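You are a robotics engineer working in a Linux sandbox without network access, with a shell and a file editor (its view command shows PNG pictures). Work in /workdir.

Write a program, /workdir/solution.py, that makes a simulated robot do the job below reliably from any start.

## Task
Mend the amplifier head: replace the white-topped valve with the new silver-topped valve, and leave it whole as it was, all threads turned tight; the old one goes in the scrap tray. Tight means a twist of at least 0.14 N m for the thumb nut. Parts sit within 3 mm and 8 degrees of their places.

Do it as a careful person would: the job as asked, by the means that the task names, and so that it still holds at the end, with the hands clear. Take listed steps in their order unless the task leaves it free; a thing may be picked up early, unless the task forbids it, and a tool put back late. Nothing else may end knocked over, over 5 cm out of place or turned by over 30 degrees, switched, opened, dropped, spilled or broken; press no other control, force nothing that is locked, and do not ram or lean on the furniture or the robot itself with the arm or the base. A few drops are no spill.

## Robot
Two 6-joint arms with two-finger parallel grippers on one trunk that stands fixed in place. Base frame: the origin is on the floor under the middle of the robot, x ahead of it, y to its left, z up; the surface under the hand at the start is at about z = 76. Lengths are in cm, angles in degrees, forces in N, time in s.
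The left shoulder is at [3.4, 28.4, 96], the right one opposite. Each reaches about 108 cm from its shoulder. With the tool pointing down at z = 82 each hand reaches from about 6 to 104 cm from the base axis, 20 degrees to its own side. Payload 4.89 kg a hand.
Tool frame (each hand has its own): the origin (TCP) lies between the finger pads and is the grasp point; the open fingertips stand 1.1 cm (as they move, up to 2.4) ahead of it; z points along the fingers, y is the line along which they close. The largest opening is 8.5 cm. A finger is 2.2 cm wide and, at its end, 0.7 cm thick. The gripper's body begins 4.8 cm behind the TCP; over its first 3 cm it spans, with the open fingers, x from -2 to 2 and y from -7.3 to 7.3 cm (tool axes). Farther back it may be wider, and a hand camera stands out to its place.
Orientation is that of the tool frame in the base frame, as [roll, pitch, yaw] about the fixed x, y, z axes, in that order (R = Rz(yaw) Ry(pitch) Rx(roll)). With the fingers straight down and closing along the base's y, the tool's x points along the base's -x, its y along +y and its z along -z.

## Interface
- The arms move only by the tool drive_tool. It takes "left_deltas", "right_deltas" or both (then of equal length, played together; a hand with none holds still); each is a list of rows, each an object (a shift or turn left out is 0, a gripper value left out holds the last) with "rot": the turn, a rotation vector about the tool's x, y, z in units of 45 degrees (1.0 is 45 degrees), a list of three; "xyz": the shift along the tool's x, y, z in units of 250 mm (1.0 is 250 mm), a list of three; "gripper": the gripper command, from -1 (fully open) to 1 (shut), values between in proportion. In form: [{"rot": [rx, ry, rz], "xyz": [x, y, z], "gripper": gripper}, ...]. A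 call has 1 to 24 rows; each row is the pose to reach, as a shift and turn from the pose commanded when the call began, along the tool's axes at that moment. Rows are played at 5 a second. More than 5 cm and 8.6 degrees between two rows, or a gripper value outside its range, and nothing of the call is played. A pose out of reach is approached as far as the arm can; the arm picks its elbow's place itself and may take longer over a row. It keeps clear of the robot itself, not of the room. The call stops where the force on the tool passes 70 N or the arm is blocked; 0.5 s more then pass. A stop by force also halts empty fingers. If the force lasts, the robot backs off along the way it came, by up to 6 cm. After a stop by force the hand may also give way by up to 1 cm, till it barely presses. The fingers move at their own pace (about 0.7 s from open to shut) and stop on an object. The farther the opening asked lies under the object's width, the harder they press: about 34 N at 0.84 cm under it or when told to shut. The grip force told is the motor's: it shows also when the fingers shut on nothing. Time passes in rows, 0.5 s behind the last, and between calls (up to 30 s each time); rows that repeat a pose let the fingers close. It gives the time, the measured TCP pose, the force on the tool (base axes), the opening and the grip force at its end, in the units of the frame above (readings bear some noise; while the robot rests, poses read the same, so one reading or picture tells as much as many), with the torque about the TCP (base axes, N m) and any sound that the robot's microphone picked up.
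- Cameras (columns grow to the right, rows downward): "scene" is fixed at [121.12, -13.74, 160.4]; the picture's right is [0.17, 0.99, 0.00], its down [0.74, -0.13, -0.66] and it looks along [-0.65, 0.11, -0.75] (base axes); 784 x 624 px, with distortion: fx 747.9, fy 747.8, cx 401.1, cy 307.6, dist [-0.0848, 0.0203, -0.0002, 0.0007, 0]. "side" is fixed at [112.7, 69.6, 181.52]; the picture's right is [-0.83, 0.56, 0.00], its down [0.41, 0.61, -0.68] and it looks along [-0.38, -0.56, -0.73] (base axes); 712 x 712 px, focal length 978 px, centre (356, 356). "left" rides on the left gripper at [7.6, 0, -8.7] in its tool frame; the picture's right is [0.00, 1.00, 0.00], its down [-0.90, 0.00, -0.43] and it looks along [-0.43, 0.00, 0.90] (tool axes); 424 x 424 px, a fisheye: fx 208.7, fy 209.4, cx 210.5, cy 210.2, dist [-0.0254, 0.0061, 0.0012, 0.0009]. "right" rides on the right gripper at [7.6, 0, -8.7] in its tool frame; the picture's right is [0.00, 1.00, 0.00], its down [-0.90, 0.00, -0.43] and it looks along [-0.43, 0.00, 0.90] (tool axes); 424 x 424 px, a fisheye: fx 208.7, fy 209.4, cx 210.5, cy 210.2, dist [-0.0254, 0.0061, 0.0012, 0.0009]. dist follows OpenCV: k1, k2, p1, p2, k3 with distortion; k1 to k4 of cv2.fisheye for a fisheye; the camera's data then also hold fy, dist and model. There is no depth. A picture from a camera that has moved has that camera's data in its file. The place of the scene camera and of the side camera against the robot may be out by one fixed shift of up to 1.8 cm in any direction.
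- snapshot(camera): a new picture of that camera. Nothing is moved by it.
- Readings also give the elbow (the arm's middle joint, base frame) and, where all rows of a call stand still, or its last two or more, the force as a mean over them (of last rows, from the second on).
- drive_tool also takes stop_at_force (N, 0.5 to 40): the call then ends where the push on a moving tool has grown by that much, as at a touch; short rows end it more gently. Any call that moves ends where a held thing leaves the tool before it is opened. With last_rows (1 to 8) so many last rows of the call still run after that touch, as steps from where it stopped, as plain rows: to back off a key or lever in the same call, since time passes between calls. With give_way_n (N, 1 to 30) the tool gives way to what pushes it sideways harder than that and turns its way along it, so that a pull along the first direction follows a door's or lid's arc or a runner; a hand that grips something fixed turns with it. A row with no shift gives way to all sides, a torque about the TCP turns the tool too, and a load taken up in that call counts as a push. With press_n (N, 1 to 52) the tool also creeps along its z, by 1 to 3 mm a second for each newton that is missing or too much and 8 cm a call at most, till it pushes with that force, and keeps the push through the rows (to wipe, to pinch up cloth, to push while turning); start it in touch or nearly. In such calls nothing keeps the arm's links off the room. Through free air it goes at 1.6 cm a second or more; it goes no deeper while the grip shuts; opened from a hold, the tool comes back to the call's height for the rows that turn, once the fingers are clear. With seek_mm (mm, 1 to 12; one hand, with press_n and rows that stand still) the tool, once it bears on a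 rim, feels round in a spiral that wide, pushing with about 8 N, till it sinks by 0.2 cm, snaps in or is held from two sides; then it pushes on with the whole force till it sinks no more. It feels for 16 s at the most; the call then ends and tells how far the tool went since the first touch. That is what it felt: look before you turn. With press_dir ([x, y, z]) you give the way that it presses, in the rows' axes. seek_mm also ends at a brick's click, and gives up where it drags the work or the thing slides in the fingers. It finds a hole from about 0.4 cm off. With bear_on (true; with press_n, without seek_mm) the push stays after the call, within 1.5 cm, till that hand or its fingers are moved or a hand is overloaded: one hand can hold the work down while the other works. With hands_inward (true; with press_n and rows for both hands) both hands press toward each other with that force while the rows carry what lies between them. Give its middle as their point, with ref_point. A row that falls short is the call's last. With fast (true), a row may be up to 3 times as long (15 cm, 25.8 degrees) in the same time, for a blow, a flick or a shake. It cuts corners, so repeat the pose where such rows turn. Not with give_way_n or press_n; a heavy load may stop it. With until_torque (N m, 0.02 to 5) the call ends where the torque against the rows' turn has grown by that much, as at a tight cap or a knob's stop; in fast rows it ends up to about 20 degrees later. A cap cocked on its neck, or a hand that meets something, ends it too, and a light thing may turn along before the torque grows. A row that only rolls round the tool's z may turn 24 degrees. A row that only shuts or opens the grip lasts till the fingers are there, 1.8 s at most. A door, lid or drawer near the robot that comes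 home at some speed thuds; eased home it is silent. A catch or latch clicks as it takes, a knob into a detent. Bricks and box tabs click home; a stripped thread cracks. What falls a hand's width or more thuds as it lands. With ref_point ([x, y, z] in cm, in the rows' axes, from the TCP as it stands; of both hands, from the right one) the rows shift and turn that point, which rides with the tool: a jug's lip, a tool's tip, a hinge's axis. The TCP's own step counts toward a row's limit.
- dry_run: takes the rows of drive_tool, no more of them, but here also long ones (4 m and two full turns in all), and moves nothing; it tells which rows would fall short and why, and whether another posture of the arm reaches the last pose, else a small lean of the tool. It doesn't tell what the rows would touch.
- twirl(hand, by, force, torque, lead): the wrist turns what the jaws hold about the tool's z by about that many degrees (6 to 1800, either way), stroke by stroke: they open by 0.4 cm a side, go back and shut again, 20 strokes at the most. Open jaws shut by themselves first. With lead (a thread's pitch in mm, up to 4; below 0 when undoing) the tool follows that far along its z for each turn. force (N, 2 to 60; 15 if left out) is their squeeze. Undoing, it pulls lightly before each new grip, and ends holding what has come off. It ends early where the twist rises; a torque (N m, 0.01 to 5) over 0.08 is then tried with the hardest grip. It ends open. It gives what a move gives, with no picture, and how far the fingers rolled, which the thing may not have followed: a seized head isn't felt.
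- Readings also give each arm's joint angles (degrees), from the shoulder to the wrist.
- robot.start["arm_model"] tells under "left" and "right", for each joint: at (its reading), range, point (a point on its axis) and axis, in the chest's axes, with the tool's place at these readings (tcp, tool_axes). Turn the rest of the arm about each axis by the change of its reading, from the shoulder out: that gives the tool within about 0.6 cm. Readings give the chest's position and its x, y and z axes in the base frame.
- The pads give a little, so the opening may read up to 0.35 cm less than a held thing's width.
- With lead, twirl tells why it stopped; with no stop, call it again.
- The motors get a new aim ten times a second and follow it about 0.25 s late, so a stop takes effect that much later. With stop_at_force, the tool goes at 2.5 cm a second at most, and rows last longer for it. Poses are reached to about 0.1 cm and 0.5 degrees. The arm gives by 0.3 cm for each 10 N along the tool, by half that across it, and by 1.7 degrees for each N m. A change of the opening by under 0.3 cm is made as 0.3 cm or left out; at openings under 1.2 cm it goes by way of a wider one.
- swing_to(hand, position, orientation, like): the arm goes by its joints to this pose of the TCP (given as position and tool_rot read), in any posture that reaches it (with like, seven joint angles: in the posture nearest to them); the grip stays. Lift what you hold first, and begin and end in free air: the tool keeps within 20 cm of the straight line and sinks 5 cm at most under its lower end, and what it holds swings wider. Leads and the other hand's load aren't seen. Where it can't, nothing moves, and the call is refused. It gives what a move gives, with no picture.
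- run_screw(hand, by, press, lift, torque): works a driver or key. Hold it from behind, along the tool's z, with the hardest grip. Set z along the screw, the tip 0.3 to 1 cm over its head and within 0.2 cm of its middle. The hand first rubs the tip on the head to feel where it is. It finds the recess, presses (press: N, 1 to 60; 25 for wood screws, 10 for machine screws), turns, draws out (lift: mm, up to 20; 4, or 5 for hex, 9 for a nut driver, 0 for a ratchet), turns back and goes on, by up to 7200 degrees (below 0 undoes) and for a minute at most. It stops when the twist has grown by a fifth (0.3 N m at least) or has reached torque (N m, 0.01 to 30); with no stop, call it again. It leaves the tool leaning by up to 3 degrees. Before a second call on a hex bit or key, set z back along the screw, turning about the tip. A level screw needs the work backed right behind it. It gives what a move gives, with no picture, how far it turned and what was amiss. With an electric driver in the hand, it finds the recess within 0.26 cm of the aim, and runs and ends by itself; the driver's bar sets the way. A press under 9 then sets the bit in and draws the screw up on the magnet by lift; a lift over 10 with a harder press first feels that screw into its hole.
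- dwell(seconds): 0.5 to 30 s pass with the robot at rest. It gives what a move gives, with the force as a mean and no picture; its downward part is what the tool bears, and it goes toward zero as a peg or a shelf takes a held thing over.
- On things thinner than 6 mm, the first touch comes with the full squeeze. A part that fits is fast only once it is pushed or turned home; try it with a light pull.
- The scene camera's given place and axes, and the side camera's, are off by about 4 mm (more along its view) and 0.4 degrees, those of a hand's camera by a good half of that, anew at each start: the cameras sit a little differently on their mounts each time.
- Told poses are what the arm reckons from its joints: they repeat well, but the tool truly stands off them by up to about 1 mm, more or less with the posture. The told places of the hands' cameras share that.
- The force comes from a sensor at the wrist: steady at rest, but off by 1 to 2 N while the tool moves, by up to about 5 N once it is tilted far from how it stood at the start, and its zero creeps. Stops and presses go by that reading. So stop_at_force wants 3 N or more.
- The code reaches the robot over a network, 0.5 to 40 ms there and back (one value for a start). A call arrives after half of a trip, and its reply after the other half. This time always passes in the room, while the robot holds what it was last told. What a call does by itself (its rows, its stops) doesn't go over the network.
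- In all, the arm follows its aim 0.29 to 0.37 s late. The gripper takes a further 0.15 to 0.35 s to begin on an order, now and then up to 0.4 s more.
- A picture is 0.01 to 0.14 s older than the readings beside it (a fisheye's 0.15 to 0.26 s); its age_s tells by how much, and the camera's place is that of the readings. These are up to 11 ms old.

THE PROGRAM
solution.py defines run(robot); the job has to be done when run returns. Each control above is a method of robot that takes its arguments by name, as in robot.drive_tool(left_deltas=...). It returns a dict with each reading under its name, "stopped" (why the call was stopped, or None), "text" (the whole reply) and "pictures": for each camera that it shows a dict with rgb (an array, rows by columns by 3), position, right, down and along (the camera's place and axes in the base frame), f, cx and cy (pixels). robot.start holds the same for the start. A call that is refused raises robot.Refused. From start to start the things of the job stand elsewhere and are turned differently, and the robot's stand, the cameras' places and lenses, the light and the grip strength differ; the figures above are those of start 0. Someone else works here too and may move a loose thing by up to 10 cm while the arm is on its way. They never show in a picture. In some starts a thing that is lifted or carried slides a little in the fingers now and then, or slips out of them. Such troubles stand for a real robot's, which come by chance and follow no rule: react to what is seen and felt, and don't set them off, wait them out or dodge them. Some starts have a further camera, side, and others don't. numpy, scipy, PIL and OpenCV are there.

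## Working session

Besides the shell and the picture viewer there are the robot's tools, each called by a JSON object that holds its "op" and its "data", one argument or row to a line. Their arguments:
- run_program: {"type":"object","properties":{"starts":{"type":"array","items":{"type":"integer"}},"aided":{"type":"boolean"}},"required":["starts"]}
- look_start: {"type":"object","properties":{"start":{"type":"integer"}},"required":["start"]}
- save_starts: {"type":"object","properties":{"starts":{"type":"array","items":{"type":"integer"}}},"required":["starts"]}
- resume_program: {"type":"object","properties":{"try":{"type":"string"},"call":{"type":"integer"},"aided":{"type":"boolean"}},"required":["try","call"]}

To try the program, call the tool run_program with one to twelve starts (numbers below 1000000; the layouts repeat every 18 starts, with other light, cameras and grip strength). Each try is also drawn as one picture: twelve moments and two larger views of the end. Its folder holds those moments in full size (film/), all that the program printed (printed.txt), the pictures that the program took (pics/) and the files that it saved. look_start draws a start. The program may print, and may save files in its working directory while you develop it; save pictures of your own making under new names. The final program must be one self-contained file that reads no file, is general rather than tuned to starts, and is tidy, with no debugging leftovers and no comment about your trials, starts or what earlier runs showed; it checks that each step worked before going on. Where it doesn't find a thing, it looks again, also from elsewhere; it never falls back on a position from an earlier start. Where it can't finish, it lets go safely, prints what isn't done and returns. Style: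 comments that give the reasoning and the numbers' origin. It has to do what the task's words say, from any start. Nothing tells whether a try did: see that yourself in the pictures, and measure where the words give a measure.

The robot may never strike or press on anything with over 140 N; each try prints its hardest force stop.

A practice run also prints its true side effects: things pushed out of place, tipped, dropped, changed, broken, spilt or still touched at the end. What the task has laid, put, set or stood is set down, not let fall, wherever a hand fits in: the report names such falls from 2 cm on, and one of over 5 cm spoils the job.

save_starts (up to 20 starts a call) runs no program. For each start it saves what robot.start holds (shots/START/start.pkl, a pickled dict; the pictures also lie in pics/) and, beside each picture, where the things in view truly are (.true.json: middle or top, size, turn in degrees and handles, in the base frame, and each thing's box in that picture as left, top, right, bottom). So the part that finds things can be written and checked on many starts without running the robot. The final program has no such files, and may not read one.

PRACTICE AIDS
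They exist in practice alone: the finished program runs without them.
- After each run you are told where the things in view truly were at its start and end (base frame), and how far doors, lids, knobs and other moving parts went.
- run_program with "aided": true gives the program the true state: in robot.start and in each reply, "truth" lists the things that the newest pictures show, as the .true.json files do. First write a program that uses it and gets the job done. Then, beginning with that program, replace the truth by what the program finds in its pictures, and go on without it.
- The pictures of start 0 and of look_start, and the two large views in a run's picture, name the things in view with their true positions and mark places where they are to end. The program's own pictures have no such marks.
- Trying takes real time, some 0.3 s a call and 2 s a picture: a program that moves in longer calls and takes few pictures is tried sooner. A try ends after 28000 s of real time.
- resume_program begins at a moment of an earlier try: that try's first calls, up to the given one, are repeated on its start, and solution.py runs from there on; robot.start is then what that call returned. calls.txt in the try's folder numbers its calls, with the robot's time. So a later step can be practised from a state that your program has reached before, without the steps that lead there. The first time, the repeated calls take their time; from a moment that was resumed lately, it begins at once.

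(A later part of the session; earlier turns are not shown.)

```bash
cd /workdir; cat src/p6_job.py
```

```text
# ------------------------------------------------------------------------------------------ job

NUT_GRIP = 2.55           # the TCP over a gripped nut's foot
LEAD_IN = 0.57            # a loose nut sinks so far onto its stud before the thread takes it
ON_TIPS = 0.7             # the cage's lid meets the studs' tips about 1.3 cm over its seat
TIGHT = 0.22              # N m; half as much again as the task's 0.14
HOME = 29.0               # N; the task's firmest push fits take 30
LAYING_LEAN = 60.0        # the most that the hand can lean and stay clear of the bench


class Job(Handling):

    def __init__(self, robot):
        super().__init__(robot)
        self.nut_height = {}      # by hand: how the tight nut and the seated cage felt at first
        self.cage_height = {}
        self.socket_end = None    # the end of the amp (-1 or 1) whose valve is to be swapped

    def feel_height(self, hand, z, opening, yaw=0.0):
        """Rest the fingertips, one each side of the hand's stud, on what is near height z; returns the TCP's height."""
        pose = hand.unwound(Pose(at_height(hand.stud, z + fingertip(opening)), yaw))
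        self.use(hand).travel(pose.shifted(UP * 2.0), opening, height=self.low_road(hand, pose))
        hand.open(opening)
        if not hand.feel(pose.shifted(-UP * 0.8), step=0.15):
            return -np.inf
        hand.press(4)
        return hand.place[2]

    @staticmethod
    def low_road(hand, pose):
        """The height for the way to a pose: no need to go up if the hand is over it already."""
        return TRAVEL_HEIGHT if gap(hand.pose.place, pose.place) > 1 else pose.place[2] + 2.0

    # ---- the nuts

    def find(self, name):
        """A nut that is found over a stud has fallen onto it: feel how far."""
        thing = super().find(name)
        for hand in self.nut_height:
            if thing.shape is NUT and gap(thing.place, hand.stud) < 0.7:
                high = self.feel_height(hand, NUT_TOP + LEAD_IN, 1.3) - self.nut_height[hand]
                dbg('nut on stud', high) #dbg
                if high > -np.inf:
                    thing = self.things[name] = Thing(NUT, hand.stud + UP * high, seated=True)
        return thing

    def spin(self, hand, strokes, way):
        """Run a loose nut along its thread in long light strokes; way is 1 to undo and -1 to do up.

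        The light grip slips before it could strain the thread. It ends early where the nut resists.
        """
        arm = hand.wrist(hand.pose)[0]
        for _ in range(strokes):
            start = Pose(at_height(hand.stud, hand.pose.place[2]), arm - 150 * way)
            hand.open(3.2)
            hand.move(replace(start, yaw=hand.pose.yaw))
            hand.follow(hand.line(hand.pose, start, 1.0, roll_step=22))
            hand.play([start] * 2, 2 * NUT_RADIUS - 0.3)
            end = replace(start, yaw=arm + 150 * way).shifted(UP * way * THREAD_PITCH_MM / 10 * 300 / 360)
            stopped = hand.follow(hand.line(start, end, 1.0, roll_step=22), until_torque=0.08)
            if stopped and 'left the tool' not in stopped:       # so light a grip can pass for none
                break

    def grip_nut_at(self, hand, foot):
        """Bring the open fingers round the nut on the hand's stud, whose foot is at this height."""
        pose = Pose(at_height(hand.stud, foot + NUT_GRIP), hand.pose.yaw)
        hand.open(3.6)
        hand.move(pose.shifted(UP * 0.5))
        hand.true_up()
        hand.move(pose)

    def nut_off(self, hand):
        self.nut_height[hand] = self.feel_height(hand, NUT_TOP, 1.3)
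        dbg('nut felt', self.nut_height[hand]) #dbg
        if self.nut_height[hand] == -np.inf:
            raise Trouble(f'the {hand.name} nut is not felt where it was seen')
        hand.move(hand.pose.shifted(UP * 1.0))
        self.grip_nut_at(hand, CAGE_TOP)
        hand.twirl(-120)
        self.spin(hand, 6, 1)             # five turns of the six that it takes; twirl feels the end
        self.take_nut_off(hand)

    def take_nut_off(self, hand):
        """Undo the nut between the fingers and lay it on the transformer beside it, a short way from its stud."""
        if not any('come off' in hand.twirl(-900)[0] for _ in range(4)):
            raise Trouble(f'the {hand.name} nut does not come off')
        name, transformer = f'{hand.name} nut', self.things[f'{hand.name} transformer']
        shelf = Thing(NUT, at_height(transformer.place, transformer.top), self.amp.yaw)

        def goal(hold):
            return self.in_place_of(hold, shelf)

        hold = Hold(hand, name, Thing(NUT, hand.place - UP * NUT_GRIP), replace(hand.pose, lean=0.0), 2 * NUT_RADIUS)
        try:
            hand.grasp(hold.width)
            if not (move := self.plan([hold], goal)):
                raise Trouble(f'there is no way to put the {name} down')
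            self.shift(*move)
        except Lost:
            dbg('again', name) #dbg
            self.forget(name)
            self.bring(name, goal, self.set_down, [0])

    def nut_on(self, hand):
        on_tip = Thing(NUT, at_height(hand.stud, STUD_TOP))
        self.bring(f'{hand.name} nut', lambda hold: self.in_place_of(hold, on_tip) if hold.hand is hand else [],
                   self.screw_down, [0])

    def screw_down(self, hold, on_tip):
        hand = hold.hand
        hand.true_up()
        hand.feel(on_tip.shifted(-UP * 1.2), step=0.15)
        dbg('nut touch', hand.place - on_tip.place) #dbg
        hand.seek(on_tip.place[2] - LEAD_IN + 0.2, 6, 4)
        dbg('nut seek', hand.place - on_tip.place) #dbg
        if hand.place[2] < on_tip.place[2] - LEAD_IN - 0.4:      # it has dropped right down to the cage
            self.set_aside(replace(hold, thing=replace(hold.thing, shape=NUT_UPSIDE_DOWN)))
            raise Again('the nut is upside down, and the thread does not take it')
        self.grip_nut_at(hand, STUD_TOP - LEAD_IN)
        hand.twirl(280, torque=TIGHT)
        if hand.width < hold.width:
            raise Lost('the nut has not stayed on its stud')
        self.spin(hand, 5, -1)
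        # It is tight when a fresh stroke meets the torque at once, and straight when it is as low as it was.
        tries = (hand.twirl(900, torque=TIGHT) for _ in range(6))
        tight = any('torque' in why and rolled < 30 for why, rolled in tries)
        hand.open(3.6)
        hand.move(hand.pose.shifted(UP * 2.5))
        high = self.feel_height(hand, NUT_TOP, 1.3) - self.nut_height[hand]
        dbg('nut done', tight, high) #dbg
        hand.move(hand.pose.shifted(UP * 1.0))
        if high == -np.inf:
            raise Lost('the nut has not stayed on its stud')
        if not tight or high > 0.15:
            self.grip_nut_at(hand, CAGE_TOP + high)
            self.take_nut_off(hand)
            raise Again('the nut did not run down its thread')
        self.things[hold.name] = Thing(NUT, hand.stud)

    # ---- the cage

    def feel_cage(self, hand):
        return self.feel_height(hand, CAGE_TOP, 3.0, self.amp.yaw)

    def cage_off(self):
        for hand in self.hands:
            self.cage_height[hand] = self.feel_cage(hand)
        dbg('cage felt', list(self.cage_height.values())) #dbg
        self.things['old valve'], self.things['kept valve'] = (self.socket(self.right, end) for end in (-1, 1))
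        self.park_cage()

    def park_cage(self):
        behind = self.amp.point([0, -11, 0])
        roomy = self.plan(self.holds('cage', self.things['cage'], LEANS), self.on_bench(behind))
        self.bring('cage', self.on_bench(behind, cramped=not roomy), self.set_down)

    def cage_on(self):
        self.bring('cage', lambda hold: self.in_place_of(hold, self.cage_seat(hold.hand)), self.seat_cage,
                   prepare=self.keep_valves_home)

    def seat_cage(self, hold, seat):
        hand = hold.hand
        if not hand.feel(seat.shifted(UP * 3.0), step=0.5):
            hand.true_up()
            hand.feel(seat.shifted(-UP * 2.0), step=0.15)
            dbg('cage touch', hand.place - seat.place) #dbg
            hand.seek(seat.place[2] + ON_TIPS, 10, 5)
            dbg('cage seek', hand.place - seat.place) #dbg
        if hand.place[2] > seat.place[2] + ON_TIPS:
            self.set_aside(hold)
            raise Again('the cage does not go down over the valves and the studs')
        hand.release(hold.opening)
        self.things['cage'] = self.cage_seat(hand)
        dbg_truth('cage', self.things['cage'], hand) #dbg
        if not any(all([self.cage_is_down(other) for other in self.hands]) for _ in range(3)):
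            raise Lost('the cage does not sit down')
        if self.valve_popped():
            raise Lost('a valve has come loose under the cage')

    def cage_is_down(self, hand):
        """Whether the cage is down at this hand's stud. If it rides on the stud's shoulder, rub it about."""
        high = self.feel_cage(hand) - self.cage_height[hand]
        dbg('cage end', hand.name, high) #dbg
        if 0.1 < high < ON_TIPS:
            star = [hand.pose.shifted(0.3 * heading(155 * k)) for k in range(7) for _ in range(3)]
            hand.press(5, star + [hand.pose] * 3)
            dbg('rubbed', hand.place[2] - self.cage_height[hand]) #dbg
        return abs(high) <= 0.1

    # ---- the swap

    def socket(self, hand, end):
        """A valve seated at one end of the amp, as a hand reckons it."""
        seat = self.cage_seat(hand)
        foot = at_height(seat.point([end * SOCKET_OFFSET, 0, 0]), VALVE_TOP - VALVE_LENGTH)
        return replace(seat, shape=STANDING_VALVE, place=foot)

    def find_white_top(self):
        hand = self.nearer_hand(self.amp.place)
        for yaw in (0, 30, -30):
            view = self.look_at(self.amp.place, yaw, TRAVEL_HEIGHT)
            white = {end: whiteness(view, self.socket(hand, end)) for end in (-1, 1)}
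            dbg('white', white) #dbg
            if max(white.values()) > 2 * min(white.values()):
                return max(white, key=white.get)
        raise Trouble('neither valve shows a white top')

    def old_valve_out(self):
        self.socket_end = self.find_white_top()
        hand = self.nearer_hand(self.find('tray').place)
        self.things['old valve'] = self.socket(hand, self.socket_end)
        self.things['kept valve'] = self.socket(hand, -self.socket_end)
        # Taken with the hand leaning back, it lies nearly flat once the hand leans forward.
        self.bring('old valve', self.into_tray, self.lay_in_tray, sorted(LEANS))

    def into_tray(self, hold):
        tipped = LAYING_LEAN - hold.pose.lean if hold.thing.shape is STANDING_VALVE else 0.0
        spot = at_height(self.things['tray'].place, TRAY_FLOOR)
        return self.roomiest(hold, [hold.onto(spot, turned, tipped) for turned in range(0, 360, 15)])

    def lay_in_tray(self, hold, pose):
        tray, view = self.things['tray'], hold.hand.look()
        # Has it been moved? Often only a corner shows, which would also fit a quarter turn round.
        seen = match_outline([view], tray, is_yellow, 12.0, np.arange(-30, 31, 5), 0.2, self.screens('tray', TABLE))
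        dbg('tray from the hand', tray.place, seen.place, seen.yaw, seen.score) #dbg
        if seen.score > 0.7 * SIGNS['tray'][TRAY].least and gap(seen.place, tray.place) > 2.0:
            self.things['tray'] = seen
            pose = next(iter(self.into_tray(hold)), pose)
            self.carry(hold, pose)
        self.set_down(hold, pose)
        self.things.pop('old valve', None)
        view = self.look_at(self.things['tray'].place)
        dbg_truth('old valve', tray) #dbg
        if filled_area(view, self.things['tray']) < 8.0:     # a valve covers 20 cm2, but its glass mirrors the tray
            raise Lost('the old valve is not in the tray')

    def socket_of(self, name, hand):
        return self.socket(hand, self.socket_end if name == 'new valve' else -self.socket_end)

    def valve_in(self, name):
        self.bring(name, lambda hold: self.in_place_of(hold, self.socket_of(name, hold.hand)), self.push_home)

    def push_home(self, hold, seat):
        hand = hold.hand
        hand.move(seat.shifted(UP * 3.0))
        hand.true_up()
        snaps = hand.heard.count('snap')
        hand.feel(seat.shifted(-UP * 0.8), step=0.15)
        dbg('valve touch', hand.place - seat.place) #dbg
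        # On the socket's rim its pins hold it 1 cm too high; it may sit up to half of that off in the fingers.
        for on_rim in (0.75, 0.5):
            hand.seek(seat.place[2] + on_rim, 10, 5)
            dbg('valve seek', hand.place - seat.place) #dbg
            hand.press(HOME, [hand.pose] * 10)
            dbg('valve pushed', hand.place - seat.place, hand.heard.strip()) #dbg
            if hand.heard.count('snap') > snaps:
                break
        else:
            self.set_aside(hold)
            raise Again('the valve does not snap in')
        hand.move(hand.pose.shifted(UP * 0.05))
        hand.release(hold.opening)
        self.things[hold.name] = self.socket_of(hold.name, hand)
        dbg_truth('new valve', self.things[hold.name], hand) #dbg

    def valve_popped(self):
        """A valve pops as it leaves its seat, and snaps as it goes home."""
        return sum(hand.heard.count('pop') - hand.heard.count('snap') for hand in self.hands) > 0

    def keep_valves_home(self):
        """A knock has loosened a valve, but which? Press on each with the shut fingertips."""
        if not self.valve_popped():
            return
        if self.things['cage'].place[2] > TABLE + 1.0:
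            self.park_cage()
        hand = self.nearer_hand(self.amp.place)
        for name in ('new valve', 'kept valve'):
            top = Pose(at_height(self.socket_of(name, hand).place, VALVE_TOP + fingertip(0)))
            self.use(hand).travel(top.shifted(UP * 2.5), 0.0)
            if hand.feel(top.shifted(-UP * 0.6)):
                hand.press(HOME, [hand.pose] * 10)
                dbg('valve pressed', name, hand.place - top.place, hand.heard.strip()) #dbg
                hand.move(top.shifted(UP * 2.5))
            else:
                self.forget(name)
                self.valve_in(name)
        self.right.heard = self.left.heard = ''

    # ---- all of it

    def steps(self):
        return [('find the amplifier', self.survey),
                ('find the new valve', lambda: self.find('new valve')),
                ('undo the left nut', lambda: self.nut_off(self.left)),
                ('undo the right nut', lambda: self.nut_off(self.right)),
                ('take the cage off', self.cage_off),
                ('put the old valve in the scrap tray', self.old_valve_out),
                ('push the new valve home', lambda: self.valve_in('new valve')),
                ('put the cage on', self.cage_on),
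                ('tighten the left nut', lambda: self.nut_on(self.left)),
                ('tighten the right nut', lambda: self.nut_on(self.right))]

    def stand_back(self):
        """Clear the hands. One that cannot set its load down stays where it is rather than drop it."""
        for hand in self.hands:
            with contextlib.suppress(Trouble, hand.robot.Refused):
                hand.let_go()
                hand.travel(hand.rest)


def run(robot):
    dbg_start(robot) #dbg
    job = Job(robot)
    steps = job.steps()
    try:
        while steps:
            dbg('STEP', steps[0][0]) #dbg
            steps[0][1]()
            del steps[0]
        print('Done: the new valve is home, the old one is in the tray, and both nuts are tight.')
    except (Trouble, robot.Refused) as trouble:
        dbg_fail() #dbg
        print(f'Stopped because {trouble}. Not done: {"; ".join(words for words, _ in steps)}.')
    except Exception: dbg_fail(); print('BUG') #dbg
    job.stand_back()
    dbg_end(job) #dbg
```

```bash
cd /workdir; ls runs/076_start177/pics | head -60; grep -n "snap " runs/076_start177/log.txt | sed -n 22,32p; dev/lg 076_start185 300 | sed -n 120,200p; grep -A12 Traceback runs/076_start181/log.txt | tail -12
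```

```text
000_left.json
000_left.png
000_right.json
000_right.png
000_scene.json
000_scene.png
000_side.json
000_side.png
005_right.json
005_right.png
008_right.json
008_right.png
012_right.json
012_right.png
016_right.json
016_right.png
019_right.json
019_right.png
023_right.json
023_right.png
027_right.json
027_right.png
034_left.json
034_left.png
038_left.json
038_left.png
042_left.json
042_left.png
045_left.json
045_left.png
049_left.json
049_left.png
055_left.json
055_left.png
059_left.json
059_left.png
064_right.json
064_right.png
068_right.json
068_right.png
073_left.json
073_left.png
077_left.json
077_left.png
080_left.json
080_left.png
1008_right.json
1008_right.png
1012_right.json
1012_right.png
1015_right.json
1015_right.png
1019_right.json
1019_right.png
1025_right.json
1025_right.png
1035_right.json
1035_right.png
1053_right.json
1053_right.png
227: 205 [466] snap right
230: 208 [470] snap right
243: 220 [496] snap right
266: 238 [539] snap right
271: 242 [547] snap right
275: 245 [552] snap right
279: 249 [563] snap right
286: 254 [574] snap right
298: 264 [595] snap right
321: 282 [639] snap right
326: 286 [646] snap right
*616 [1499] find right nut ((NUT [ 94.36 -16.83  76.  ] 0.00 0.61) (NUT_ON_RIM [99.59 -7.16 76.  ] 90.71 0.70) (NUT_ON_RIM [ 94.93 -16.54  76.  ] -8.00 0.63) (NUT_ON_RIM [ 94.77 -24.46  76.  ] 169.07 0.61))
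*623 [1514]   false nut? [104.53  -7.21  76.  ] 0.57 (0.58 0.65 0.31 0.32 0.52 0.56)
*623 [1514]   false nut? [104.28  -7.04  76.  ] 0.60 (0.58 0.65 0.30 0.32 0.52 0.56)
*623 [1514] confirm ((NUT [104.53  -7.21  76.  ] 0.00 0.00) (NUT_ON_RIM [104.28  -7.04  76.  ] 121.30 0.00))
*631 [1535]   false nut? [ 94.54 -16.93  76.  ] 0.42 (0.53 0.70 0.36 0.40 0.69 0.71)
*631 [1535]   false nut? [ 94.67 -16.47  76.  ] 0.53 (0.53 0.70 0.36 0.39 0.69 0.71)
*631 [1535] confirm ((NUT [ 94.54 -16.93  76.  ] 0.00 0.00) (NUT_ON_RIM [ 94.67 -16.47  76.  ] 1.46 0.00))
*639 [1556]   false nut? [ 91.19 -25.74  76.  ] 0.53 (0.68 0.72 0.27 0.20 0.25 0.24)
*639 [1556]   false nut? [ 94.68 -24.46  76.  ] 0.56 (0.53 0.61 0.58 0.60 0.48 0.62)
*639 [1556] confirm ((NUT [ 91.19 -25.74  76.  ] 0.00 0.00) (NUT_ON_RIM [ 94.68 -24.46  76.  ] 176.38 0.00))
*643 [1568] find right nut ((NUT [106.72 -12.89  76.  ] 0.00 0.65) (NUT [104.41  -6.69  76.  ] 0.00 0.62) (NUT_ON_RIM [104.44  -6.78  76.  ] 114.24 0.70) (NUT_ON_RIM [106.47 -12.46  76.  ] -8.00 0.68) (NUT_ON_RIM [ 94.77 -16.63  76.  ] -4.05 0.61) (NUT_ON_RIM [ 94.77 -16.64  76.  ] -4.04 0.61))
*650 [1583]   false nut? [106.77 -13.38  76.  ] 0.60 (0.65 0.69 0.30 0.33 0.73 0.61)
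*650 [1583]   false nut? [106.83 -12.92  76.  ] 0.61 (0.65 0.68 0.30 0.33 0.71 0.59)
*650 [1583] confirm ((NUT [106.77 -13.38  76.  ] 0.00 0.00) (NUT_ON_RIM [106.83 -12.92  76.  ] -1.58 0.00))
*658 [1605]   false nut? [ 94.54 -16.9   76.  ] 0.45 (0.53 0.70 0.36 0.40 0.69 0.71)
*658 [1605]   false nut? [ 94.62 -16.48  76.  ] 0.58 (0.53 0.69 0.36 0.39 0.69 0.71)
*658 [1605] confirm ((NUT [ 94.54 -16.9   76.  ] 0.00 0.00) (NUT_ON_RIM [ 94.62 -16.48  76.  ] 3.17 0.00))
*666 [1627]   false nut? [106.83 -13.16  76.  ] 0.57 (0.64 0.68 0.30 0.33 0.73 0.60)
*666 [1627]   false nut? [106.76 -13.46  76.  ] 0.62 (0.65 0.68 0.30 0.33 0.72 0.60)
*666 [1627] confirm ((NUT [106.83 -13.16  76.  ] 0.00 0.00) (NUT_ON_RIM [106.76 -13.46  76.  ] 89.60 0.00))
*669 [1633] find right nut ((NUT [75.   23.44 76.  ] 0.00 0.94) (NUT_ON_RIM [74.53 24.04 76.  ] 4.16 0.71))
*676 [1649] confirm ((NUT [74.51 23.88 76.  ] 0.00 0.00) (NUT_ON_RIM [73.94 23.5  76.  ] 14.73 0.00))
*680 [1656] find right nut ()
*683 [1662] find right nut ((NUT [106.77 -13.56  76.  ] 0.00 0.60) (NUT_ON_RIM [104.42  -7.44  76.  ] 100.55 0.67) (NUT_ON_RIM [106.87 -13.16  76.  ] 8.36 0.67) (NUT_ON_RIM [104.4   -7.42  76.  ] 104.75 0.67) (NUT_ON_RIM [ 94.86 -16.02  76.  ] 166.92 0.63))
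*690 [1677]   false nut? [ 89.08 -17.87  76.  ] 0.40 (0.36 0.43 0.55 0.67 0.29 0.27)
*690 [1677]   false nut? [ 94.63 -16.47  76.  ] 0.54 (0.53 0.69 0.36 0.39 0.69 0.71)
*690 [1677] confirm ((NUT [ 89.08 -17.87  76.  ] 0.00 0.00) (NUT_ON_RIM [ 94.63 -16.47  76.  ] 4.05 0.00))
*698 [1699]   false nut? [106.77 -13.42  76.  ] 0.62 (0.65 0.68 0.30 0.33 0.73 0.61)
*698 [1699]   false nut? [106.66 -13.26  76.  ] 0.64 (0.65 0.68 0.30 0.33 0.72 0.61)
*698 [1699] confirm ((NUT [106.77 -13.42  76.  ] 0.00 0.00) (NUT_ON_RIM [106.66 -13.26  76.  ] 82.64 0.00))
*706 [1721]   false nut? [106.83 -13.17  76.  ] 0.59 (0.64 0.68 0.30 0.33 0.73 0.60)
*706 [1721]   false nut? [106.79 -13.46  76.  ] 0.63 (0.65 0.68 0.30 0.33 0.73 0.60)
*706 [1721] confirm ((NUT [106.83 -13.17  76.  ] 0.00 0.00) (NUT_ON_RIM [106.79 -13.46  76.  ] 94.89 0.00))
*710 [1732] find right nut ((NUT [ 90.48 -25.24  76.  ] 0.00 0.72) (NUT [106.79 -13.1   76.  ] 0.00 0.67) (NUT_ON_RIM [ 91.06 -25.59  76.  ] 25.68 0.73) (NUT_ON_RIM [ 94.72 -16.72  76.  ] 2.14 0.69) (NUT_ON_RIM [106.7  -12.85  76.  ] 130.03 0.68) (NUT_ON_RIM [104.6   -6.69  76.  ] 108.87 0.66) (NUT_
*717 [1747]   false nut? [106.79 -13.4   76.  ] 0.58 (0.65 0.68 0.30 0.33 0.73 0.61)
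*717 [1747]   false nut? [104.31  -7.03  76.  ] 0.62 (0.58 0.65 0.30 0.32 0.52 0.56)
*717 [1747] confirm ((NUT [106.79 -13.4   76.  ] 0.00 0.00) (NUT_ON_RIM [104.31  -7.03  76.  ] 125.26 0.00))
*725 [1769]   false nut? [106.84 -13.59  76.  ] 0.60 (0.65 0.68 0.30 0.33 0.73 0.61)
*725 [1769]   false nut? [106.77 -13.45  76.  ] 0.64 (0.65 0.68 0.30 0.33 0.73 0.61)
*725 [1769] confirm ((NUT [106.84 -13.59  76.  ] 0.00 0.00) (NUT_ON_RIM [106.77 -13.45  76.  ] 93.06 0.00))
*733 [1790]   false nut? [ 89.   -17.55  76.  ] 0.49 (0.36 0.44 0.56 0.66 0.28 0.27)
*733 [1790]   false nut? [ 89.39 -17.33  76.  ] 0.59 (0.35 0.44 0.56 0.66 0.25 0.25)
*733 [1790] confirm ((NUT [ 89.   -17.55  76.  ] 0.00 0.00) (NUT_ON_RIM [ 89.39 -17.33  76.  ] 83.52 0.00))
*741 [1811]   false nut? [ 95.2  -25.39  76.  ] 0.57 (0.53 0.61 0.59 0.60 0.48 0.61)
*741 [1811]   false nut? [ 95.22 -25.29  76.  ] 0.64 (0.53 0.60 0.59 0.60 0.48 0.61)
*741 [1811] confirm ((NUT [ 95.2  -25.39  76.  ] 0.00 0.00) (NUT_ON_RIM [ 95.22 -25.29  76.  ] 80.50 0.00))
*749 [1832]   false nut? [ 94.9  -25.49  76.  ] 0.56 (0.52 0.61 0.58 0.60 0.48 0.61)
*749 [1832]   false nut? [ 94.69 -24.51  76.  ] 0.58 (0.52 0.61 0.58 0.60 0.48 0.61)
*749 [1832] confirm ((NUT [ 94.9  -25.49  76.  ] 0.00 0.00) (NUT_ON_RIM [ 94.69 -24.51  76.  ] -2.22 0.00))
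*753 [1841] find right nut ((NUT [74.96 24.02 76.  ] 0.00 0.85) (NUT_ON_RIM [74.43 23.52 76.  ] 21.29 0.83) (NUT_ON_RIM [81.46 26.93 76.  ] 97.79 0.63))
*759 [1852] confirm ((NUT [74.49 23.   76.  ] 0.00 0.00) (NUT_ON_RIM [73.94 23.49 76.  ] 25.27 0.00))
*765 [1862]   false nut? [80.35 26.63 76.  ] 0.43 (0.47 0.59 0.46 0.48 0.43 0.44)
*765 [1862]   false nut? [82.35 27.39 76.  ] 0.54 (0.38 0.57 0.46 0.48 0.50 0.39)
*765 [1862] confirm ((NUT [80.35 26.63 76.  ] 0.00 0.00) (NUT_ON_RIM [82.35 27.39 76.  ] 90.65 0.00))
*768 [1866] find right nut ((NUT_ON_RIM [82.37 27.04 76.  ] 84.89 0.61))
*774 [1874]   false nut? [80.4  26.76 76.  ] 0.42 (0.47 0.58 0.47 0.49 0.43 0.44)
*774 [1874]   false nut? [81.71 27.39 76.  ] 0.52 (0.39 0.57 0.46 0.48 0.51 0.41)
*774 [1874] confirm ((NUT [80.4  26.76 76.  ] 0.00 0.00) (NUT_ON_RIM [81.71 27.39 76.  ] 91.40 0.00))
*778 [1883] find right nut ()
*782 [1892] find right nut ((NUT [73.37 22.74 76.  ] 0.00 0.67) (NUT_ON_RIM [74.07 22.82 76.  ] 22.28 0.68))
*788 [1902] confirm ((NUT [74.59 23.89 76.  ] 0.00 0.00) (NUT_ON_RIM [73.99 23.51 76.  ] 15.64 0.00))
*793 [1913] find right nut ()
*793 [1913] Traceback (most recent call last):
*796 [1922] END real 1497.72
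  File "solution.py", line 1704, in run
    steps[0][1]()
    ~~~~~~~~~~~^^
  File "solution.py", line 1536, in cage_off
    self.park_cage()
    ~~~~~~~~~~~~~~^^
  File "solution.py", line 1541, in park_cage
    self.bring('cage', self.on_bench(behind, cramped=not roomy), self.set_down)
    ~~~~~~~~~~^^^^^^^^^^^^^^^^^^^^^^^^^^^^^^^^^^^^^^^^^^^^^^^^^^^^^^^^^^^^^^^^^
  File "solution.py", line 1302, in bring
    raise Trouble(f'the {name} lies where the fingers do not fit')
<run_path>.Trouble: the cage lies where the fingers do not fit
```

```bash
cd /workdir; cat src/p2_vision.py
```

```text
# -------------------------------------------------------------------------------------- vision

class View:
    """A picture of a hand camera, with the camera's pose and lens."""

    def __init__(self, picture):
        self.picture = picture
        self.position = np.array(picture['position'], float)
        self.axes = np.array([picture['right'], picture['down'], picture['along']], float).T
        smooth = cv2.GaussianBlur(picture['rgb'].astype(np.float32), (0, 0), 0.6)     # takes out the grain
        # Exposure differs from picture to picture: scale it so that the bench's wood has a chroma of 100.
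        hue, chroma, _ = tints(smooth[::4, ::4].copy())
        wood = chroma[(np.abs(hue - 25) < 10) & (chroma > 40)]
        self.rgb = smooth * 100 / (np.percentile(wood, 70) if wood.size > 100 else 100)

    def mounted(self, error):
        """This view with its told pose corrected: a shift and a turn (degrees) in the camera's axes."""
        view = copy.copy(self)
        view.position = self.position + self.axes @ error[:3]
        view.axes = self.axes @ Rotation.from_rotvec(error[3:], degrees=True).as_matrix()
        return view

    def angles(self, points):
        """Fisheye picture coordinates of points, in focal lengths from the centre."""
        x, y, z = np.moveaxis((np.asarray(points, float) - self.position) @ self.axes, -1, 0)
        r = np.hypot(x, y) + 1e-9
        theta = np.arctan2(r, z)
        scale = theta * np.polyval([*self.picture['dist'][::-1], 1.0], theta ** 2) / r
        return x * scale, y * scale

    def sees(self, points):
        """Whether points lie in the picture and clear of the open gripper that fills its foot."""
        a, b = self.angles(points)
        between_fingers = (np.abs(a) < 0.27) & (b < 0.55)
        return (np.maximum(np.abs(a), np.abs(b)) < 0.99) & (np.hypot(a, b) < 1.08) & ((b < 0.13) | between_fingers)

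    def colours(self, points):
        """The colours at a two-dimensional array of points."""
        a, b = self.angles(points)
        p = self.picture
        return cv2.remap(self.rgb, (p['cx'] + p['f'] * a).astype(np.float32),
                         (p['cy'] + p['fy'] * b).astype(np.float32), cv2.INTER_CUBIC).clip(0, None)

    def slope(self, points):
        """How far points lie to the side for each cm that they lie below the camera."""
        rays = points - self.position
        return np.hypot(rays[..., 0], rays[..., 1]) / -rays[..., 2]

    def cast(self, points, z):
        """Where the sight lines through points meet the level plane at z."""
        rays = points - self.position
        return self.position + rays * ((z - self.position[2]) / np.minimum(rays[..., 2:], -1e-3))


class Patch:
    """A square of a level plane, cut into cells: rows run along x, columns along y."""

    def __init__(self, centre, half, cell):
        self.centre, self.cell, self.n = np.asarray(centre, float), cell, int(np.ceil(half / cell))
        steps = np.arange(-self.n, self.n + 1) * cell
        x, y = np.meshgrid(steps, steps, indexing='ij')
        self.points = self.centre + np.dstack([x, y, np.zeros_like(x)])

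    def point(self, row, column):
        return self.centre + np.array([row - self.n, column - self.n, 0.0]) * self.cell

    def index(self, points):
        """The rows and the columns of the cells under points."""
        return tuple(np.round((points - self.centre)[:, :2] / self.cell + self.n).astype(int).clip(0, 2 * self.n).T)

    def cover(self, parts, view=None):
        """The cells that convex parts hide from a view, or without one that they stand over."""
        size = 2 * self.n + 1
        mask = np.zeros((3 * size, 3 * size), np.uint8)                # drawn finer, for true edges
        for part in parts:
            flat = part if view is None else view.cast(part, self.centre[2])
            cells = np.clip((flat - self.centre)[:, 1::-1] / self.cell + self.n, -2000, 2000)
            cv2.fillConvexPoly(mask, cv2.convexHull(np.round(3 * cells + 1).astype(np.int32)), 255)
        return cv2.resize(mask, (size, size), interpolation=cv2.INTER_AREA).astype(np.float32) / 255


def ramp(value, no, yes):
    """-1 at no, 1 at yes and in proportion between."""
    return np.clip(2 * (value - no) / (yes - no) - 1, -1, 1)


def tints(rgb):
    """Hue (degrees, -180 to 180), chroma (largest less smallest channel) and value (the largest)."""
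    hue, _, value = np.moveaxis(cv2.cvtColor(rgb, cv2.COLOR_RGB2HSV), -1, 0)
    return wrap(hue), np.ptp(rgb, axis=-1), value


# Each colour test gives -1 (no) to 1 (yes). Its limits lie between these typical colours:
#            bench   deck   tray   holder  brass   floor, cork   cage, valve   white top
#   hue        25      3     52      45    32-45       30
#   chroma   70-120   90    150      80    40-150     30-55      under 20      under 45
#   value     130    120    210     210    60-220      70         30-100       160-220

def is_red(rgb):
    hue, chroma, _ = tints(rgb)
    return np.minimum(ramp(np.abs(hue), 16, 9), ramp(chroma, 20, 40))


def is_yellow(rgb):
    hue, chroma, _ = tints(rgb)
    return np.minimum(ramp(np.abs(hue - 55), 21, 14), ramp(chroma, 45, 70))


def is_pale(rgb):
    hue, chroma, value = tints(rgb)
    return np.minimum.reduce([ramp(np.abs(hue - 55), 25, 19), ramp(chroma / (value + 1), 0.72, 0.6),
                              ramp(value, 90, 130)])


def is_grey(rgb):
    _, chroma, value = tints(rgb)
    return np.minimum(ramp(chroma, 60, 20), np.maximum(ramp(value, 170, 130), ramp(chroma, 30, 15)))


def is_white(rgb):
    _, chroma, value = tints(rgb)
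    return np.minimum(ramp(value - chroma, 70, 120), ramp(chroma / (value + 1), 0.38, 0.28))


def is_grey_or_white(rgb):
    return np.maximum(is_grey(rgb), is_white(rgb))


def is_brass(rgb):
    """Dull brass is only a little yellower than wood, whose hue is 18 + value / 17, give or take 2."""
    hue, chroma, value = tints(rgb)
    return np.minimum.reduce([ramp(hue - 18 - value / 17, 2, 6), ramp(hue, 73, 65),
                              ramp(chroma / (value + 15), 0.3, 0.5)])


def is_bench(rgb):
    """Cork is 4 degrees or more yellower than the wood round it, and greyer."""
    hue, chroma, value = tints(rgb)
    tint, wood = hue - value / 17, (np.abs(hue - 25) < 10) & (chroma > 62)
    return np.minimum.reduce([ramp(np.abs(tint - np.median(tint[wood])), 5.5, 2.5), ramp(chroma, 56, 70),
                              ramp(chroma / (value + 1), 0.45, 0.55)])


def in_sight(view, patch, hidden):
    """1 over a patch, but 0 where the gripper or one of the known things is in the way."""
    parts = [part for thing in hidden for part in thing.parts()]
    return view.sees(patch.points) * (1 - patch.cover(parts, view))


def evidence(view, patch, colour, hidden=()):
    """A colour test over a patch; 0 where there is no telling."""
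    return (colour(view.colours(patch.points)) * in_sight(view, patch, hidden)).astype(np.float32)


def vertex(before, peak, after):
    """Where the parabola through three even samples peaks, in steps from the middle one."""
    return float(np.clip((before - after) / (2 * min(before - 2 * peak + after, -1e-9)), -0.5, 0.5))


def outline_scores(view, guess, colour, slack, turns, cell, hidden):
    """For each turn and shift of a thing: how well its outline has the colour just inside and none just
    outside (at most 1), and what share of the outline is in sight."""
    centre = at_height(guess.place, guess.face()[0][:, 2].mean())
    outline = view.cast(np.vstack(guess.face()), centre[2]) - centre
    stencil = Patch(centre, np.hypot(outline[:, 0], outline[:, 1]).max() + 9 * cell, cell)
    patch = Patch(centre, (stencil.n + slack - 0.5) * cell, cell)
    shown = in_sight(view, patch, hidden).astype(np.float32)
    picture = colour(view.colours(patch.points)).astype(np.float32) * shown
    scores = []
    for change in turns:
        mask = stencil.cover(replace(guess, yaw=guess.yaw + change).face(), view)
        rim = cv2.GaussianBlur(mask, (0, 0), 0.8) - cv2.GaussianBlur(mask, (0, 0), 3.5)
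        rim /= np.abs(rim).sum()
        scores.append([cv2.matchTemplate(a, b, cv2.TM_CCORR) for a, b in ((picture, rim), (shown, np.abs(rim)))])
    return np.swapaxes(scores, 0, 1)


def match_outline(views, guess, colour, reach, turns, cell, hidden):
    """Slide and turn a thing till its outline suits all the views best."""
    slack = int(np.ceil(reach / cell))
    scores, shown = np.mean([outline_scores(view, guess, colour, slack, turns, cell, hidden) for view in views], axis=0)
    best = np.unravel_index(scores.argmax(), scores.shape)
    fine = np.array(best, float)
    for axis, i in enumerate(best):
        if 0 < i < scores.shape[axis] - 1:
            fine[axis] += vertex(*(scores[best[:axis] + (i + k,) + best[axis + 1:]] for k in (-1, 0, 1)))
    shift = np.array([fine[1] - slack, fine[2] - slack, 0.0]) * cell
    change = np.interp(fine[0], np.arange(len(turns)), turns)
    # A thing that is partly hidden is judged by the rest, if that is most of it.
    return Thing(guess.shape, guess.place + shift, guess.yaw + change, float(scores[best] / max(shown[best], 0.7)))


def fit(views, guess, colour, hidden, reach):
    """The thing that lies within reach of a guess, turned any way: first roughly, then finely."""
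    period = guess.shape.period
    rough = match_outline(views, guess, colour, reach, np.arange(0, max(period, 1), 7.5), 0.2, hidden)
    fine = match_outline(views, rough, colour, 0.6, np.arange(-8, 9, 2) if period else [0], 0.08, hidden)
    if fine.shape.holes:                                 # the one most nearly under the camera
        middle, radius = min(((fine.point(local), radius) for local, radius in fine.shape.holes),
                             key=lambda hole: gap(hole[0], views[0].position))
        fine = replace(fine, place=fine.place + fit_disc(views[0], middle, radius, 0.4)[0] - middle)
    return replace(fine, score=rough.score)              # the rough score depends less on the sharpness


def search(view, shape, colour, hidden, around, most, half=24.0):
    """Fits of a shape at the spots round a place on its floor that show most of its colour, the best first."""
    face = shape.face or shape.parts
    width, length = sorted(np.ptp(np.vstack(face), axis=0)[:2])
    patch = Patch(around + UP * face[0][:, 2].mean(), half, 0.3)
    share = cv2.GaussianBlur(evidence(view, patch, colour, hidden).clip(0, 1), (0, 0), width / 3 / patch.cell)
    # Taking off a wider blur keeps spots of the thing's size and drops large areas such as the floor.
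    spots = share - cv2.GaussianBlur(share, (0, 0), length / 2 / patch.cell)
    peaks = np.argwhere((spots == ndimage.maximum_filter(spots, int(length / patch.cell))) & (spots > 0.05))
    peaks = sorted(peaks, key=lambda peak: -spots[tuple(peak)])[:most]
    guesses = [Thing(shape, at_height(patch.point(*peak), around[2])) for peak in peaks]
    fits = [fit([view], guess, colour, hidden, length / 2.5) for guess in guesses]
    return sorted(fits, key=lambda thing: -thing.score)


def find_deck(view):
    """The middle of the largest red area at the height of the amp's deck, or None."""
    patch = Patch([65.0, 0.0, DECK_TOP], 45, 0.5)        # all that the hands can reach
    red = evidence(view, patch, is_red) > 0
    labels, count = ndimage.label(ndimage.binary_closing(red, iterations=3))
    if not count:
        return None
    largest = labels == 1 + np.bincount(labels.ravel())[1:].argmax()
    if largest.sum() * patch.cell ** 2 < 40:             # a seventh of the deck; more than any red tool
        return None
    return patch.point(*cv2.minAreaRect(np.argwhere(largest).astype(np.float32))[0])


def fit_disc(view, guess, radius, reach):
    """The middle of a level disc near guess, and the colour step that shows all round its edge."""
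    a = np.linspace(0, 2 * np.pi, 48, endpoint=False)
    spokes = np.c_[np.cos(a), np.sin(a), np.zeros(a.size)]
    centre = np.asarray(guess, float)
    for half, cell in ((reach, 0.08), (0.1, 0.015)):
        centres = Patch(centre, half, cell).points.reshape(-1, 1, 3)
        inner, outer = (view.colours(centres + spokes * (radius + d)) for d in (-0.07, 0.07))
        # The root keeps a few strong edges from outweighing a weak but whole circle.
        steps = np.sqrt(np.linalg.norm(inner - outer, axis=-1) / (inner + outer + 10).sum(axis=-1))
        best = steps.mean(axis=1).argmax()
        centre = centres[best, 0]
    return centre, float(np.percentile(steps[best], 30) ** 2)


def find_nut_pair(view, around):
    """The tops of the two nuts on the cage, known by their distance apart; None if not seen."""
    nuts = [nut for nut in search(view, NUT, is_brass, (), at_height(around, CAGE_TOP), 10, 14.0) if nut.score > 0.7]
    pairs = [(a, b) for a, b in itertools.combinations(nuts, 2) if abs(gap(a.place, b.place) - 2 * STUD_OFFSET) < 0.7]
    if not pairs:
        return None
    best = max(pairs, key=lambda pair: pair[0].score + pair[1].score)
    return sorted((at_height(nut.place, NUT_TOP) for nut in best), key=lambda top: top[1])


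def solve_mount(views, nuts):
    """The camera's mount error and the nuts' places that make the views of the nuts agree.

    A turn of the wrist takes the camera's error round with it while the nuts stay, and that tells
    the two apart. None if the nuts are seen too seldom or the views do not come to agree.
    """
    sightings = []
    for view in views:
        for i, nut in enumerate(nuts):
            if view.sees(nut + lathe((NUT_RADIUS + 0.5, 0.0))).all():
                centre, step = fit_disc(view, nut, NUT_RADIUS, 0.9)
                if step > 0.03:
                    sightings.append((view, i, np.array(view.angles(centre))))

    def misses(x):
        tops = x[6:].reshape(2, 3)
        return np.array([(view.mounted(x[:6]).angles(tops[i]) - seen) * np.linalg.norm(tops[i] - view.position)
                         for view, i, seen in sightings])

    def residuals(x):
        tops = x[6:].reshape(2, 3)
        # Each by its likely size: a sighting 0.02 cm (far-off ones count for less); the mount and
        # the told heights as the task gives them.
        scaled = misses(x).ravel() / 0.02
        return np.r_[scaled / (1 + (scaled / 3) ** 2) ** 0.25, x[:6] / [0.25, 0.25, 0.45, 0.25, 0.25, 0.25],
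                     (tops[:, 2].mean() - NUT_TOP) / 0.1, (tops[0, 2] - tops[1, 2]) / 0.03,
                     (gap(*tops) - 2 * STUD_OFFSET) / 0.02]

    if len(sightings) < 5 or len({i for _, i, _ in sightings}) < 2:
        return None
    x = optimize.least_squares(residuals, np.r_[np.zeros(6), np.ravel(nuts)]).x
    return (x[:6], x[6:].reshape(2, 3)) if np.median(np.linalg.norm(misses(x), axis=1)) < 0.08 else None


def top_end_first(views, valve):
    """A lying valve with its yaw toward its top, or with no score if it is some other dark rod.

    The glass is 1.5 to 2.5 times as light as the black base; a tool's handle is even within a quarter.
    """
    def lightness(yaw, start, end):
        along, across = np.meshgrid(np.linspace(start, end, 6), np.linspace(-0.8, 0.8, 9))
        skin = along[..., None] * heading(yaw) + across[..., None] * heading(yaw + 90)
        return np.median([view.colours(valve.place + UP * (BASE_RADIUS + 1.0) + skin).min(axis=-1) for view in views])

    step, yaw = max((lightness(yaw, 0.0, 1.9) / (lightness(yaw, -2.1, -1.4) + 1), yaw)
                    for yaw in (valve.yaw, valve.yaw + 180))
    return replace(valve, yaw=yaw, score=valve.score if step > 1.3 else 0.0)


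WHITE = 80.0              # a white dome reaches 160 or more, a silvered one under 40


def whiteness(view, valve):
    """The brightness that most of a valve's dome reaches; a silvered one is dark but for its glints."""
    spot = [3.0, 0.0, BASE_RADIUS + 1.1] if valve.shape is LYING_VALVE else [0.0, 0.0, VALVE_LENGTH - 0.5]
    dome = view.colours(Patch(valve.point(spot), 0.5, 0.1).points)
    return float(np.percentile(dome.min(axis=-1), 30))


def filled_area(view, tray):
    """How much of a tray's floor (cm2) is covered by something that is not yellow."""
    patch = Patch(at_height(tray.place, TRAY_FLOOR + BASE_RADIUS), 9.0, 0.2)
    inside = patch.cover([tray.point(block(TRAY_LENGTH - 2.0, TRAY_WIDTH - 2.0, 0.0, 0.0))])
    return float((inside * (evidence(view, patch, is_yellow) < 0)).sum() * patch.cell ** 2)
```

```bash
cd /workdir; cat src/p4_scene.py
```

```text
# ---------------------------------------------------------------------------- what is on the bench

@dataclass(frozen=True)
class Sign:
    """How a shape is known in a picture."""
    colour: object
    least: float          # the score to reach: two thirds of a true fit's


# For each loose thing, the ways of resting that can be told apart.
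SILVERED = {LYING_VALVE: Sign(is_grey, 0.45), STANDING_VALVE: Sign(is_grey, 0.55)}
BRASS = {NUT: Sign(is_brass, 0.6), NUT_ON_RIM: Sign(is_brass, 0.6)}
SIGNS = {'new valve': SILVERED, 'kept valve': SILVERED, 'right nut': BRASS, 'left nut': BRASS,
         'old valve': {LYING_VALVE: Sign(is_grey_or_white, 0.45), STANDING_VALVE: Sign(is_white, 0.55)},
         'cage': {CAGE: Sign(is_grey, 0.5), CAGE_ON_SIDE: Sign(is_grey, 0.28),
                  CAGE_ON_END: Sign(is_grey, 0.35), CAGE_ON_BACK: Sign(is_grey, 0.35)},
         'tray': {TRAY: Sign(is_yellow, 0.5)},
         'holder': {HOLDER: Sign(is_pale, 0.5)}}
LOOKS_LIKE = {NUT_UPSIDE_DOWN: NUT}
BOXES = 'tray', 'holder'                  # low, and coloured like nothing else
SHELVES = 'chassis', 'right transformer', 'left transformer', 'cage'      # a thing may come to lie on these


class Scene:
    """The things on the bench, and the looking that finds them."""

    def __init__(self, robot):
        self.hands = self.right, self.left = Hand(robot, 'right'), Hand(robot, 'left')
        self.things = {}          # by name, all whose place is known
        self.last_seen = {}       # how the others last were, which tells where to look first
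        self.bench = Patch([65.0, 0.0, TABLE], 60, 0.5)
        self.bare = None          # the bench's cells that are free of clutter
        self.beyond_edge = []     # the floor, which is as dull as the grey things
        self.at_first = [], []    # the views from before anything was moved, and what was in their way

    @property
    def amp(self):
        return self.things['chassis']

    def others(self, name, above=TABLE):
        """All but the named thing that stand higher than a level."""
        return [thing for other, thing in self.things.items() if other != name and thing.top > above + 0.15]

    def screens(self, name, floor):
        """The things that may hide the named one or be taken for it."""
        things = [thing for thing in self.others(name, floor + 0.5) if thing.shape not in (TRAY, HOLDER)]
        return things + self.beyond_edge

    def floor_under(self, place):
        shelves = [self.things[name] for name in SHELVES if name in self.things]
        return max([TABLE] + [shelf.top for shelf in shelves if shelf.distance(at_height(place, shelf.top)) < 0.3])

    def room(self, name):
        """For each cell of the bench, how far it is from everything but the named thing."""
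        taken = self.bench.cover([part for thing in self.others(name) for part in thing.parts()]) > 0
        return ndimage.distance_transform_edt(self.bare & ~taken) * self.bench.cell

    def nearer_hand(self, place):
        return min(self.hands, key=lambda hand: gap(hand.base, place))

    def use(self, hand):
        """Get the other hand out of this one's way."""
        for other in self.hands:
            if other is not hand and gap(other.pose.place, other.rest.place) > 1:
                other.travel(other.rest)
        return hand

    def look_at(self, place, yaw=0.0, height=TABLE + 26, hand=None):
        """A view from over a place. It also keeps the places of tray and holder up to date."""
        hand = self.use(hand or self.nearer_hand(place))
        pose = Pose(at_height(place + 1.5 * heading(yaw), height))
        arm = hand.wrist(pose)[0]
        hand.travel(hand.drawn_in(replace(pose, yaw=arm + np.clip(wrap(yaw - arm), -150, 150))))
        view = hand.look()
        for name in BOXES if self.things else ():
            box, known = next(iter(self.spot(name, view, TABLE, most=2)), None), self.things.get(name)
            if box and view.sees(box.points).all():
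                # A view from the side places it less well; that counts only if it shows a move.
                if not known or box.score > known.score - 0.05 or gap(box.place, known.place) > 2:
                    self.things[name] = box
        return view

    def spot(self, name, view, floor, most=6, strictness=1.0):
        """What in a view may be the named thing, resting at a height; for each shape the likeliest first."""
        hidden = self.screens(name, floor)
        return [guess for shape, sign in SIGNS[name].items()
                for guess in search(view, shape, sign.colour, hidden, at_height(view.position, floor), most)
                if guess.score > strictness * sign.least]

    def away_from_amp(self, place):
        """The yaw that puts the camera on the side of a place where the amp hides least."""
        x, y, _ = (place - self.amp.place) @ turn('z', self.amp.yaw)
        return self.amp.yaw + bearing([np.clip(x, -13, 13) - x, -y])

    # ---- at the start

    def survey(self):
        """Find the amp by its red deck and its nuts, learn each camera's error and map the bench."""
        nuts, views = self.find_nuts(), []
        for hand in self.hands:
            views += self.calibrate(hand, nuts)
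            nuts = hand.studs
        seats = [self.cage_seat(hand) for hand in self.hands]
        seat = replace(seats[0], place=(seats[0].place + seats[1].place) / 2, yaw=(seats[0].yaw + seats[1].yaw) / 2)
        self.things = {'chassis': Thing(CHASSIS, at_height(seat.place, TABLE), seat.yaw), 'cage': seat}
        for hand in self.hands:
            self.things[f'{hand.name} transformer'] = Thing(
                TRANSFORMERS[hand.name], seat.point([hand.side * 10.15, -1.3, 0]), seat.yaw)
            self.things[f'{hand.name} stud'] = Thing(STUD, at_height(hand.stud, DECK_TOP), seat.yaw)
            self.things[f'{hand.name} nut'] = Thing(NUT, hand.stud)
        for hand in self.hands[::-1]:
            for x, y, yaw in ((8, -12, -150), (26, 0, 0)):
                views.append(self.look_at(self.amp.point([x * hand.side, y, 0]), yaw * hand.side, hand=hand))
        self.map_bench(views)
        self.at_first = views, self.screens(None, TABLE)
        # The search for these begins beside the amp, at the places that were just looked over.
        self.last_seen = {'new valve': Thing(LYING_VALVE, self.amp.point([26, 0, 0])),
                          'tray': Thing(TRAY, self.amp.point([-26, 0, 0]))}

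    def map_bench(self, views):
        """Each view votes on the cells that it sees steeply, the more so the steeper."""
        votes = 0.0
        for view in views:
            weight = (1.2 - view.slope(self.bench.points)).clip(0)
            votes += evidence(view, self.bench, is_bench, self.things.values()) * weight
        self.bare = ndimage.binary_closing(votes > 0)
        edge = np.percentile((self.bench.points[self.bare] - self.amp.place) @ heading(self.amp.yaw + 90), 99) + 0.7
        self.beyond_edge = [replace(self.amp, shape=Shape([block(140.0, 50.0, 0.0, 0.0, y=edge + 25.0)]))]
        dbg('edge', edge); dbg_map(self) #dbg

    def find_nuts(self):
        for place in ((70, -8), (70, 20), (55, -30)):
            deck = find_deck(self.look_at(at_height(place, TABLE), height=TABLE + 32))
            for yaw, height in () if deck is None else ((0, 8), (-70, 6), (70, 6), (0, 12)):
                if nuts := find_nut_pair(self.look_at(deck, yaw, NUT_TOP + height, self.right), deck):
                    return nuts
        raise Trouble('the amplifier is not to be found')

    def calibrate(self, hand, nuts):
        """Look at the nuts from just over the hand's own, as the arm's error changes with its posture."""
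        over = Pose(nuts[self.hands.index(hand)] + UP * 3.4)
        views = [self.look_at(np.mean(nuts, axis=0), height=NUT_TOP + 8, hand=hand)]
        for turns in ((-135, -45, 45, 135), (90, 0, -90)):
            for turned in turns:
                hand.travel(hand.drawn_in(replace(over, yaw=hand.wrist(over)[0] + turned)), height=over.place[2])
                views.append(hand.look())
            if solved := solve_mount(views, nuts):
                hand.mount, hand.studs = solved
                dbg('mount', hand.name, hand.mount, hand.studs) #dbg
                return [view.mounted(hand.mount) for view in views]
        raise Trouble('the thumb nuts are not seen well enough')

    @staticmethod
    def cage_seat(hand):
        right, left = hand.studs
        return Thing(CAGE, at_height((right + left) / 2, DECK_TOP), bearing(left - right), seated=True)

    # ---- loose things

    def find(self, name):
        """Look for a loose thing where it last was, then all round the amp.

        At last a poorer fit will do where it was, as it may be leaning on something.
        """
        last = self.things.pop(name, None) or self.last_seen[name]
        ring = [self.amp.point([x, y, 0]) for x, y in ((0, 11), (0, -9), (20, 8), (-20, 8), (20, -12), (-20, -12),
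                                                      (38, 0), (-36, 0), (0, -24))]
        places = [last.place] + sorted(ring, key=lambda place: gap(place, last.place))
        for place, strictness in [(place, 1.0) for place in places] + [(last.place, 0.7)]:
            view = self.look_at(place, self.away_from_amp(place))
            floors = {TABLE} | {self.things[shelf].top for shelf in SHELVES if shelf in self.things}
            guesses = [guess for floor in floors for guess in self.spot(name, view, floor, strictness=strictness)
                       if abs(self.floor_under(guess.place) - floor) < 0.1
                       and (strictness == 1 or gap(guess.place, place) < 10)]
            dbg('find', name, [(dbg_shape(g), g.place, g.yaw, g.score) for g in guesses]) #dbg
            guesses.sort(key=lambda guess: guess.score / SIGNS[name][guess.shape].least - gap(guess.place, place) / 40)
            while guesses:
                guess = guesses.pop()
                if thing := self.confirm(name, guess, strictness):
                    # Of the yaws that look alike, the one nearest to the last is the likeliest.
                    turned = wrap(thing.yaw - last.yaw, thing.shape.period or 360)
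                    self.things[name] = replace(thing, yaw=last.yaw + turned)
                    dbg_truth(name, thing) #dbg
                    return self.things[name]
                guesses = [other for other in guesses if gap(other.place, guess.place) > 3]
        raise Trouble(f'the {name} is not to be found')

    def confirm(self, name, guess, strictness):
        """Look from two sides: only the right shape at the right height fits both views in one place."""
        signs, yaw = SIGNS[name], self.away_from_amp(guess.place)
        views = [self.look_at(guess.place, yaw + turned, max(TRAVEL_HEIGHT, guess.top + 11)) for turned in (-45, 45)]
        fits = [self.sight(name, views, Thing(shape, guess.place)) for shape in signs]
        dbg('confirm', [(dbg_shape(f), f.place, f.yaw, f.score) for f in fits]) #dbg
        fits = [thing for thing in fits if thing.score > strictness * signs[thing.shape].least]
        return max(fits, key=lambda thing: thing.score, default=None)

    def sight(self, name, views, guess):
        """The named thing as the views show it near a guess; with no score if it only looks like it."""
        thing = fit(views, guess, SIGNS[name][guess.shape].colour, self.screens(name, guess.place[2]), 6.0)
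        if thing.shape is LYING_VALVE:
            thing = top_end_first(views, thing)
        if STANDING_VALVE in SIGNS[name]:
            dbg('  whiteness', [whiteness(view, thing) for view in views]) #dbg
            if (np.mean([whiteness(view, thing) for view in views]) > WHITE) != (name == 'old valve'):
                return replace(thing, score=0.0)
        if thing.shape in BRASS and thing.place[2] < TABLE + 0.5 and self.is_false_nut(thing):
            return replace(thing, score=0.0)
        return thing

    def is_false_nut(self, nut):
        """Whether a nut on the bench is the holder's hole, or some brassy odd that lay there all along.

        Such a one fitted at least three quarters as well in the first views; bare wood about half at most.
        """
        if 'holder' in self.things and self.things['holder'].distance(nut.place + UP) == 0:
            return True
        views, hidden = self.at_first
        views = sorted((view for view in views if view.sees(nut.points).all()), key=lambda view: view.slope(nut.place))
        dbg('  false nut?', nut.place, nut.score, [fit([view], Thing(shape, nut.place), is_brass, hidden, 1.5).score for view in views[:3] for shape in BRASS]) #dbg
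        return any(fit([view], Thing(shape, nut.place), is_brass, hidden, 1.5).score > 0.7 * nut.score
                   for view in views[:3] for shape in BRASS)
```

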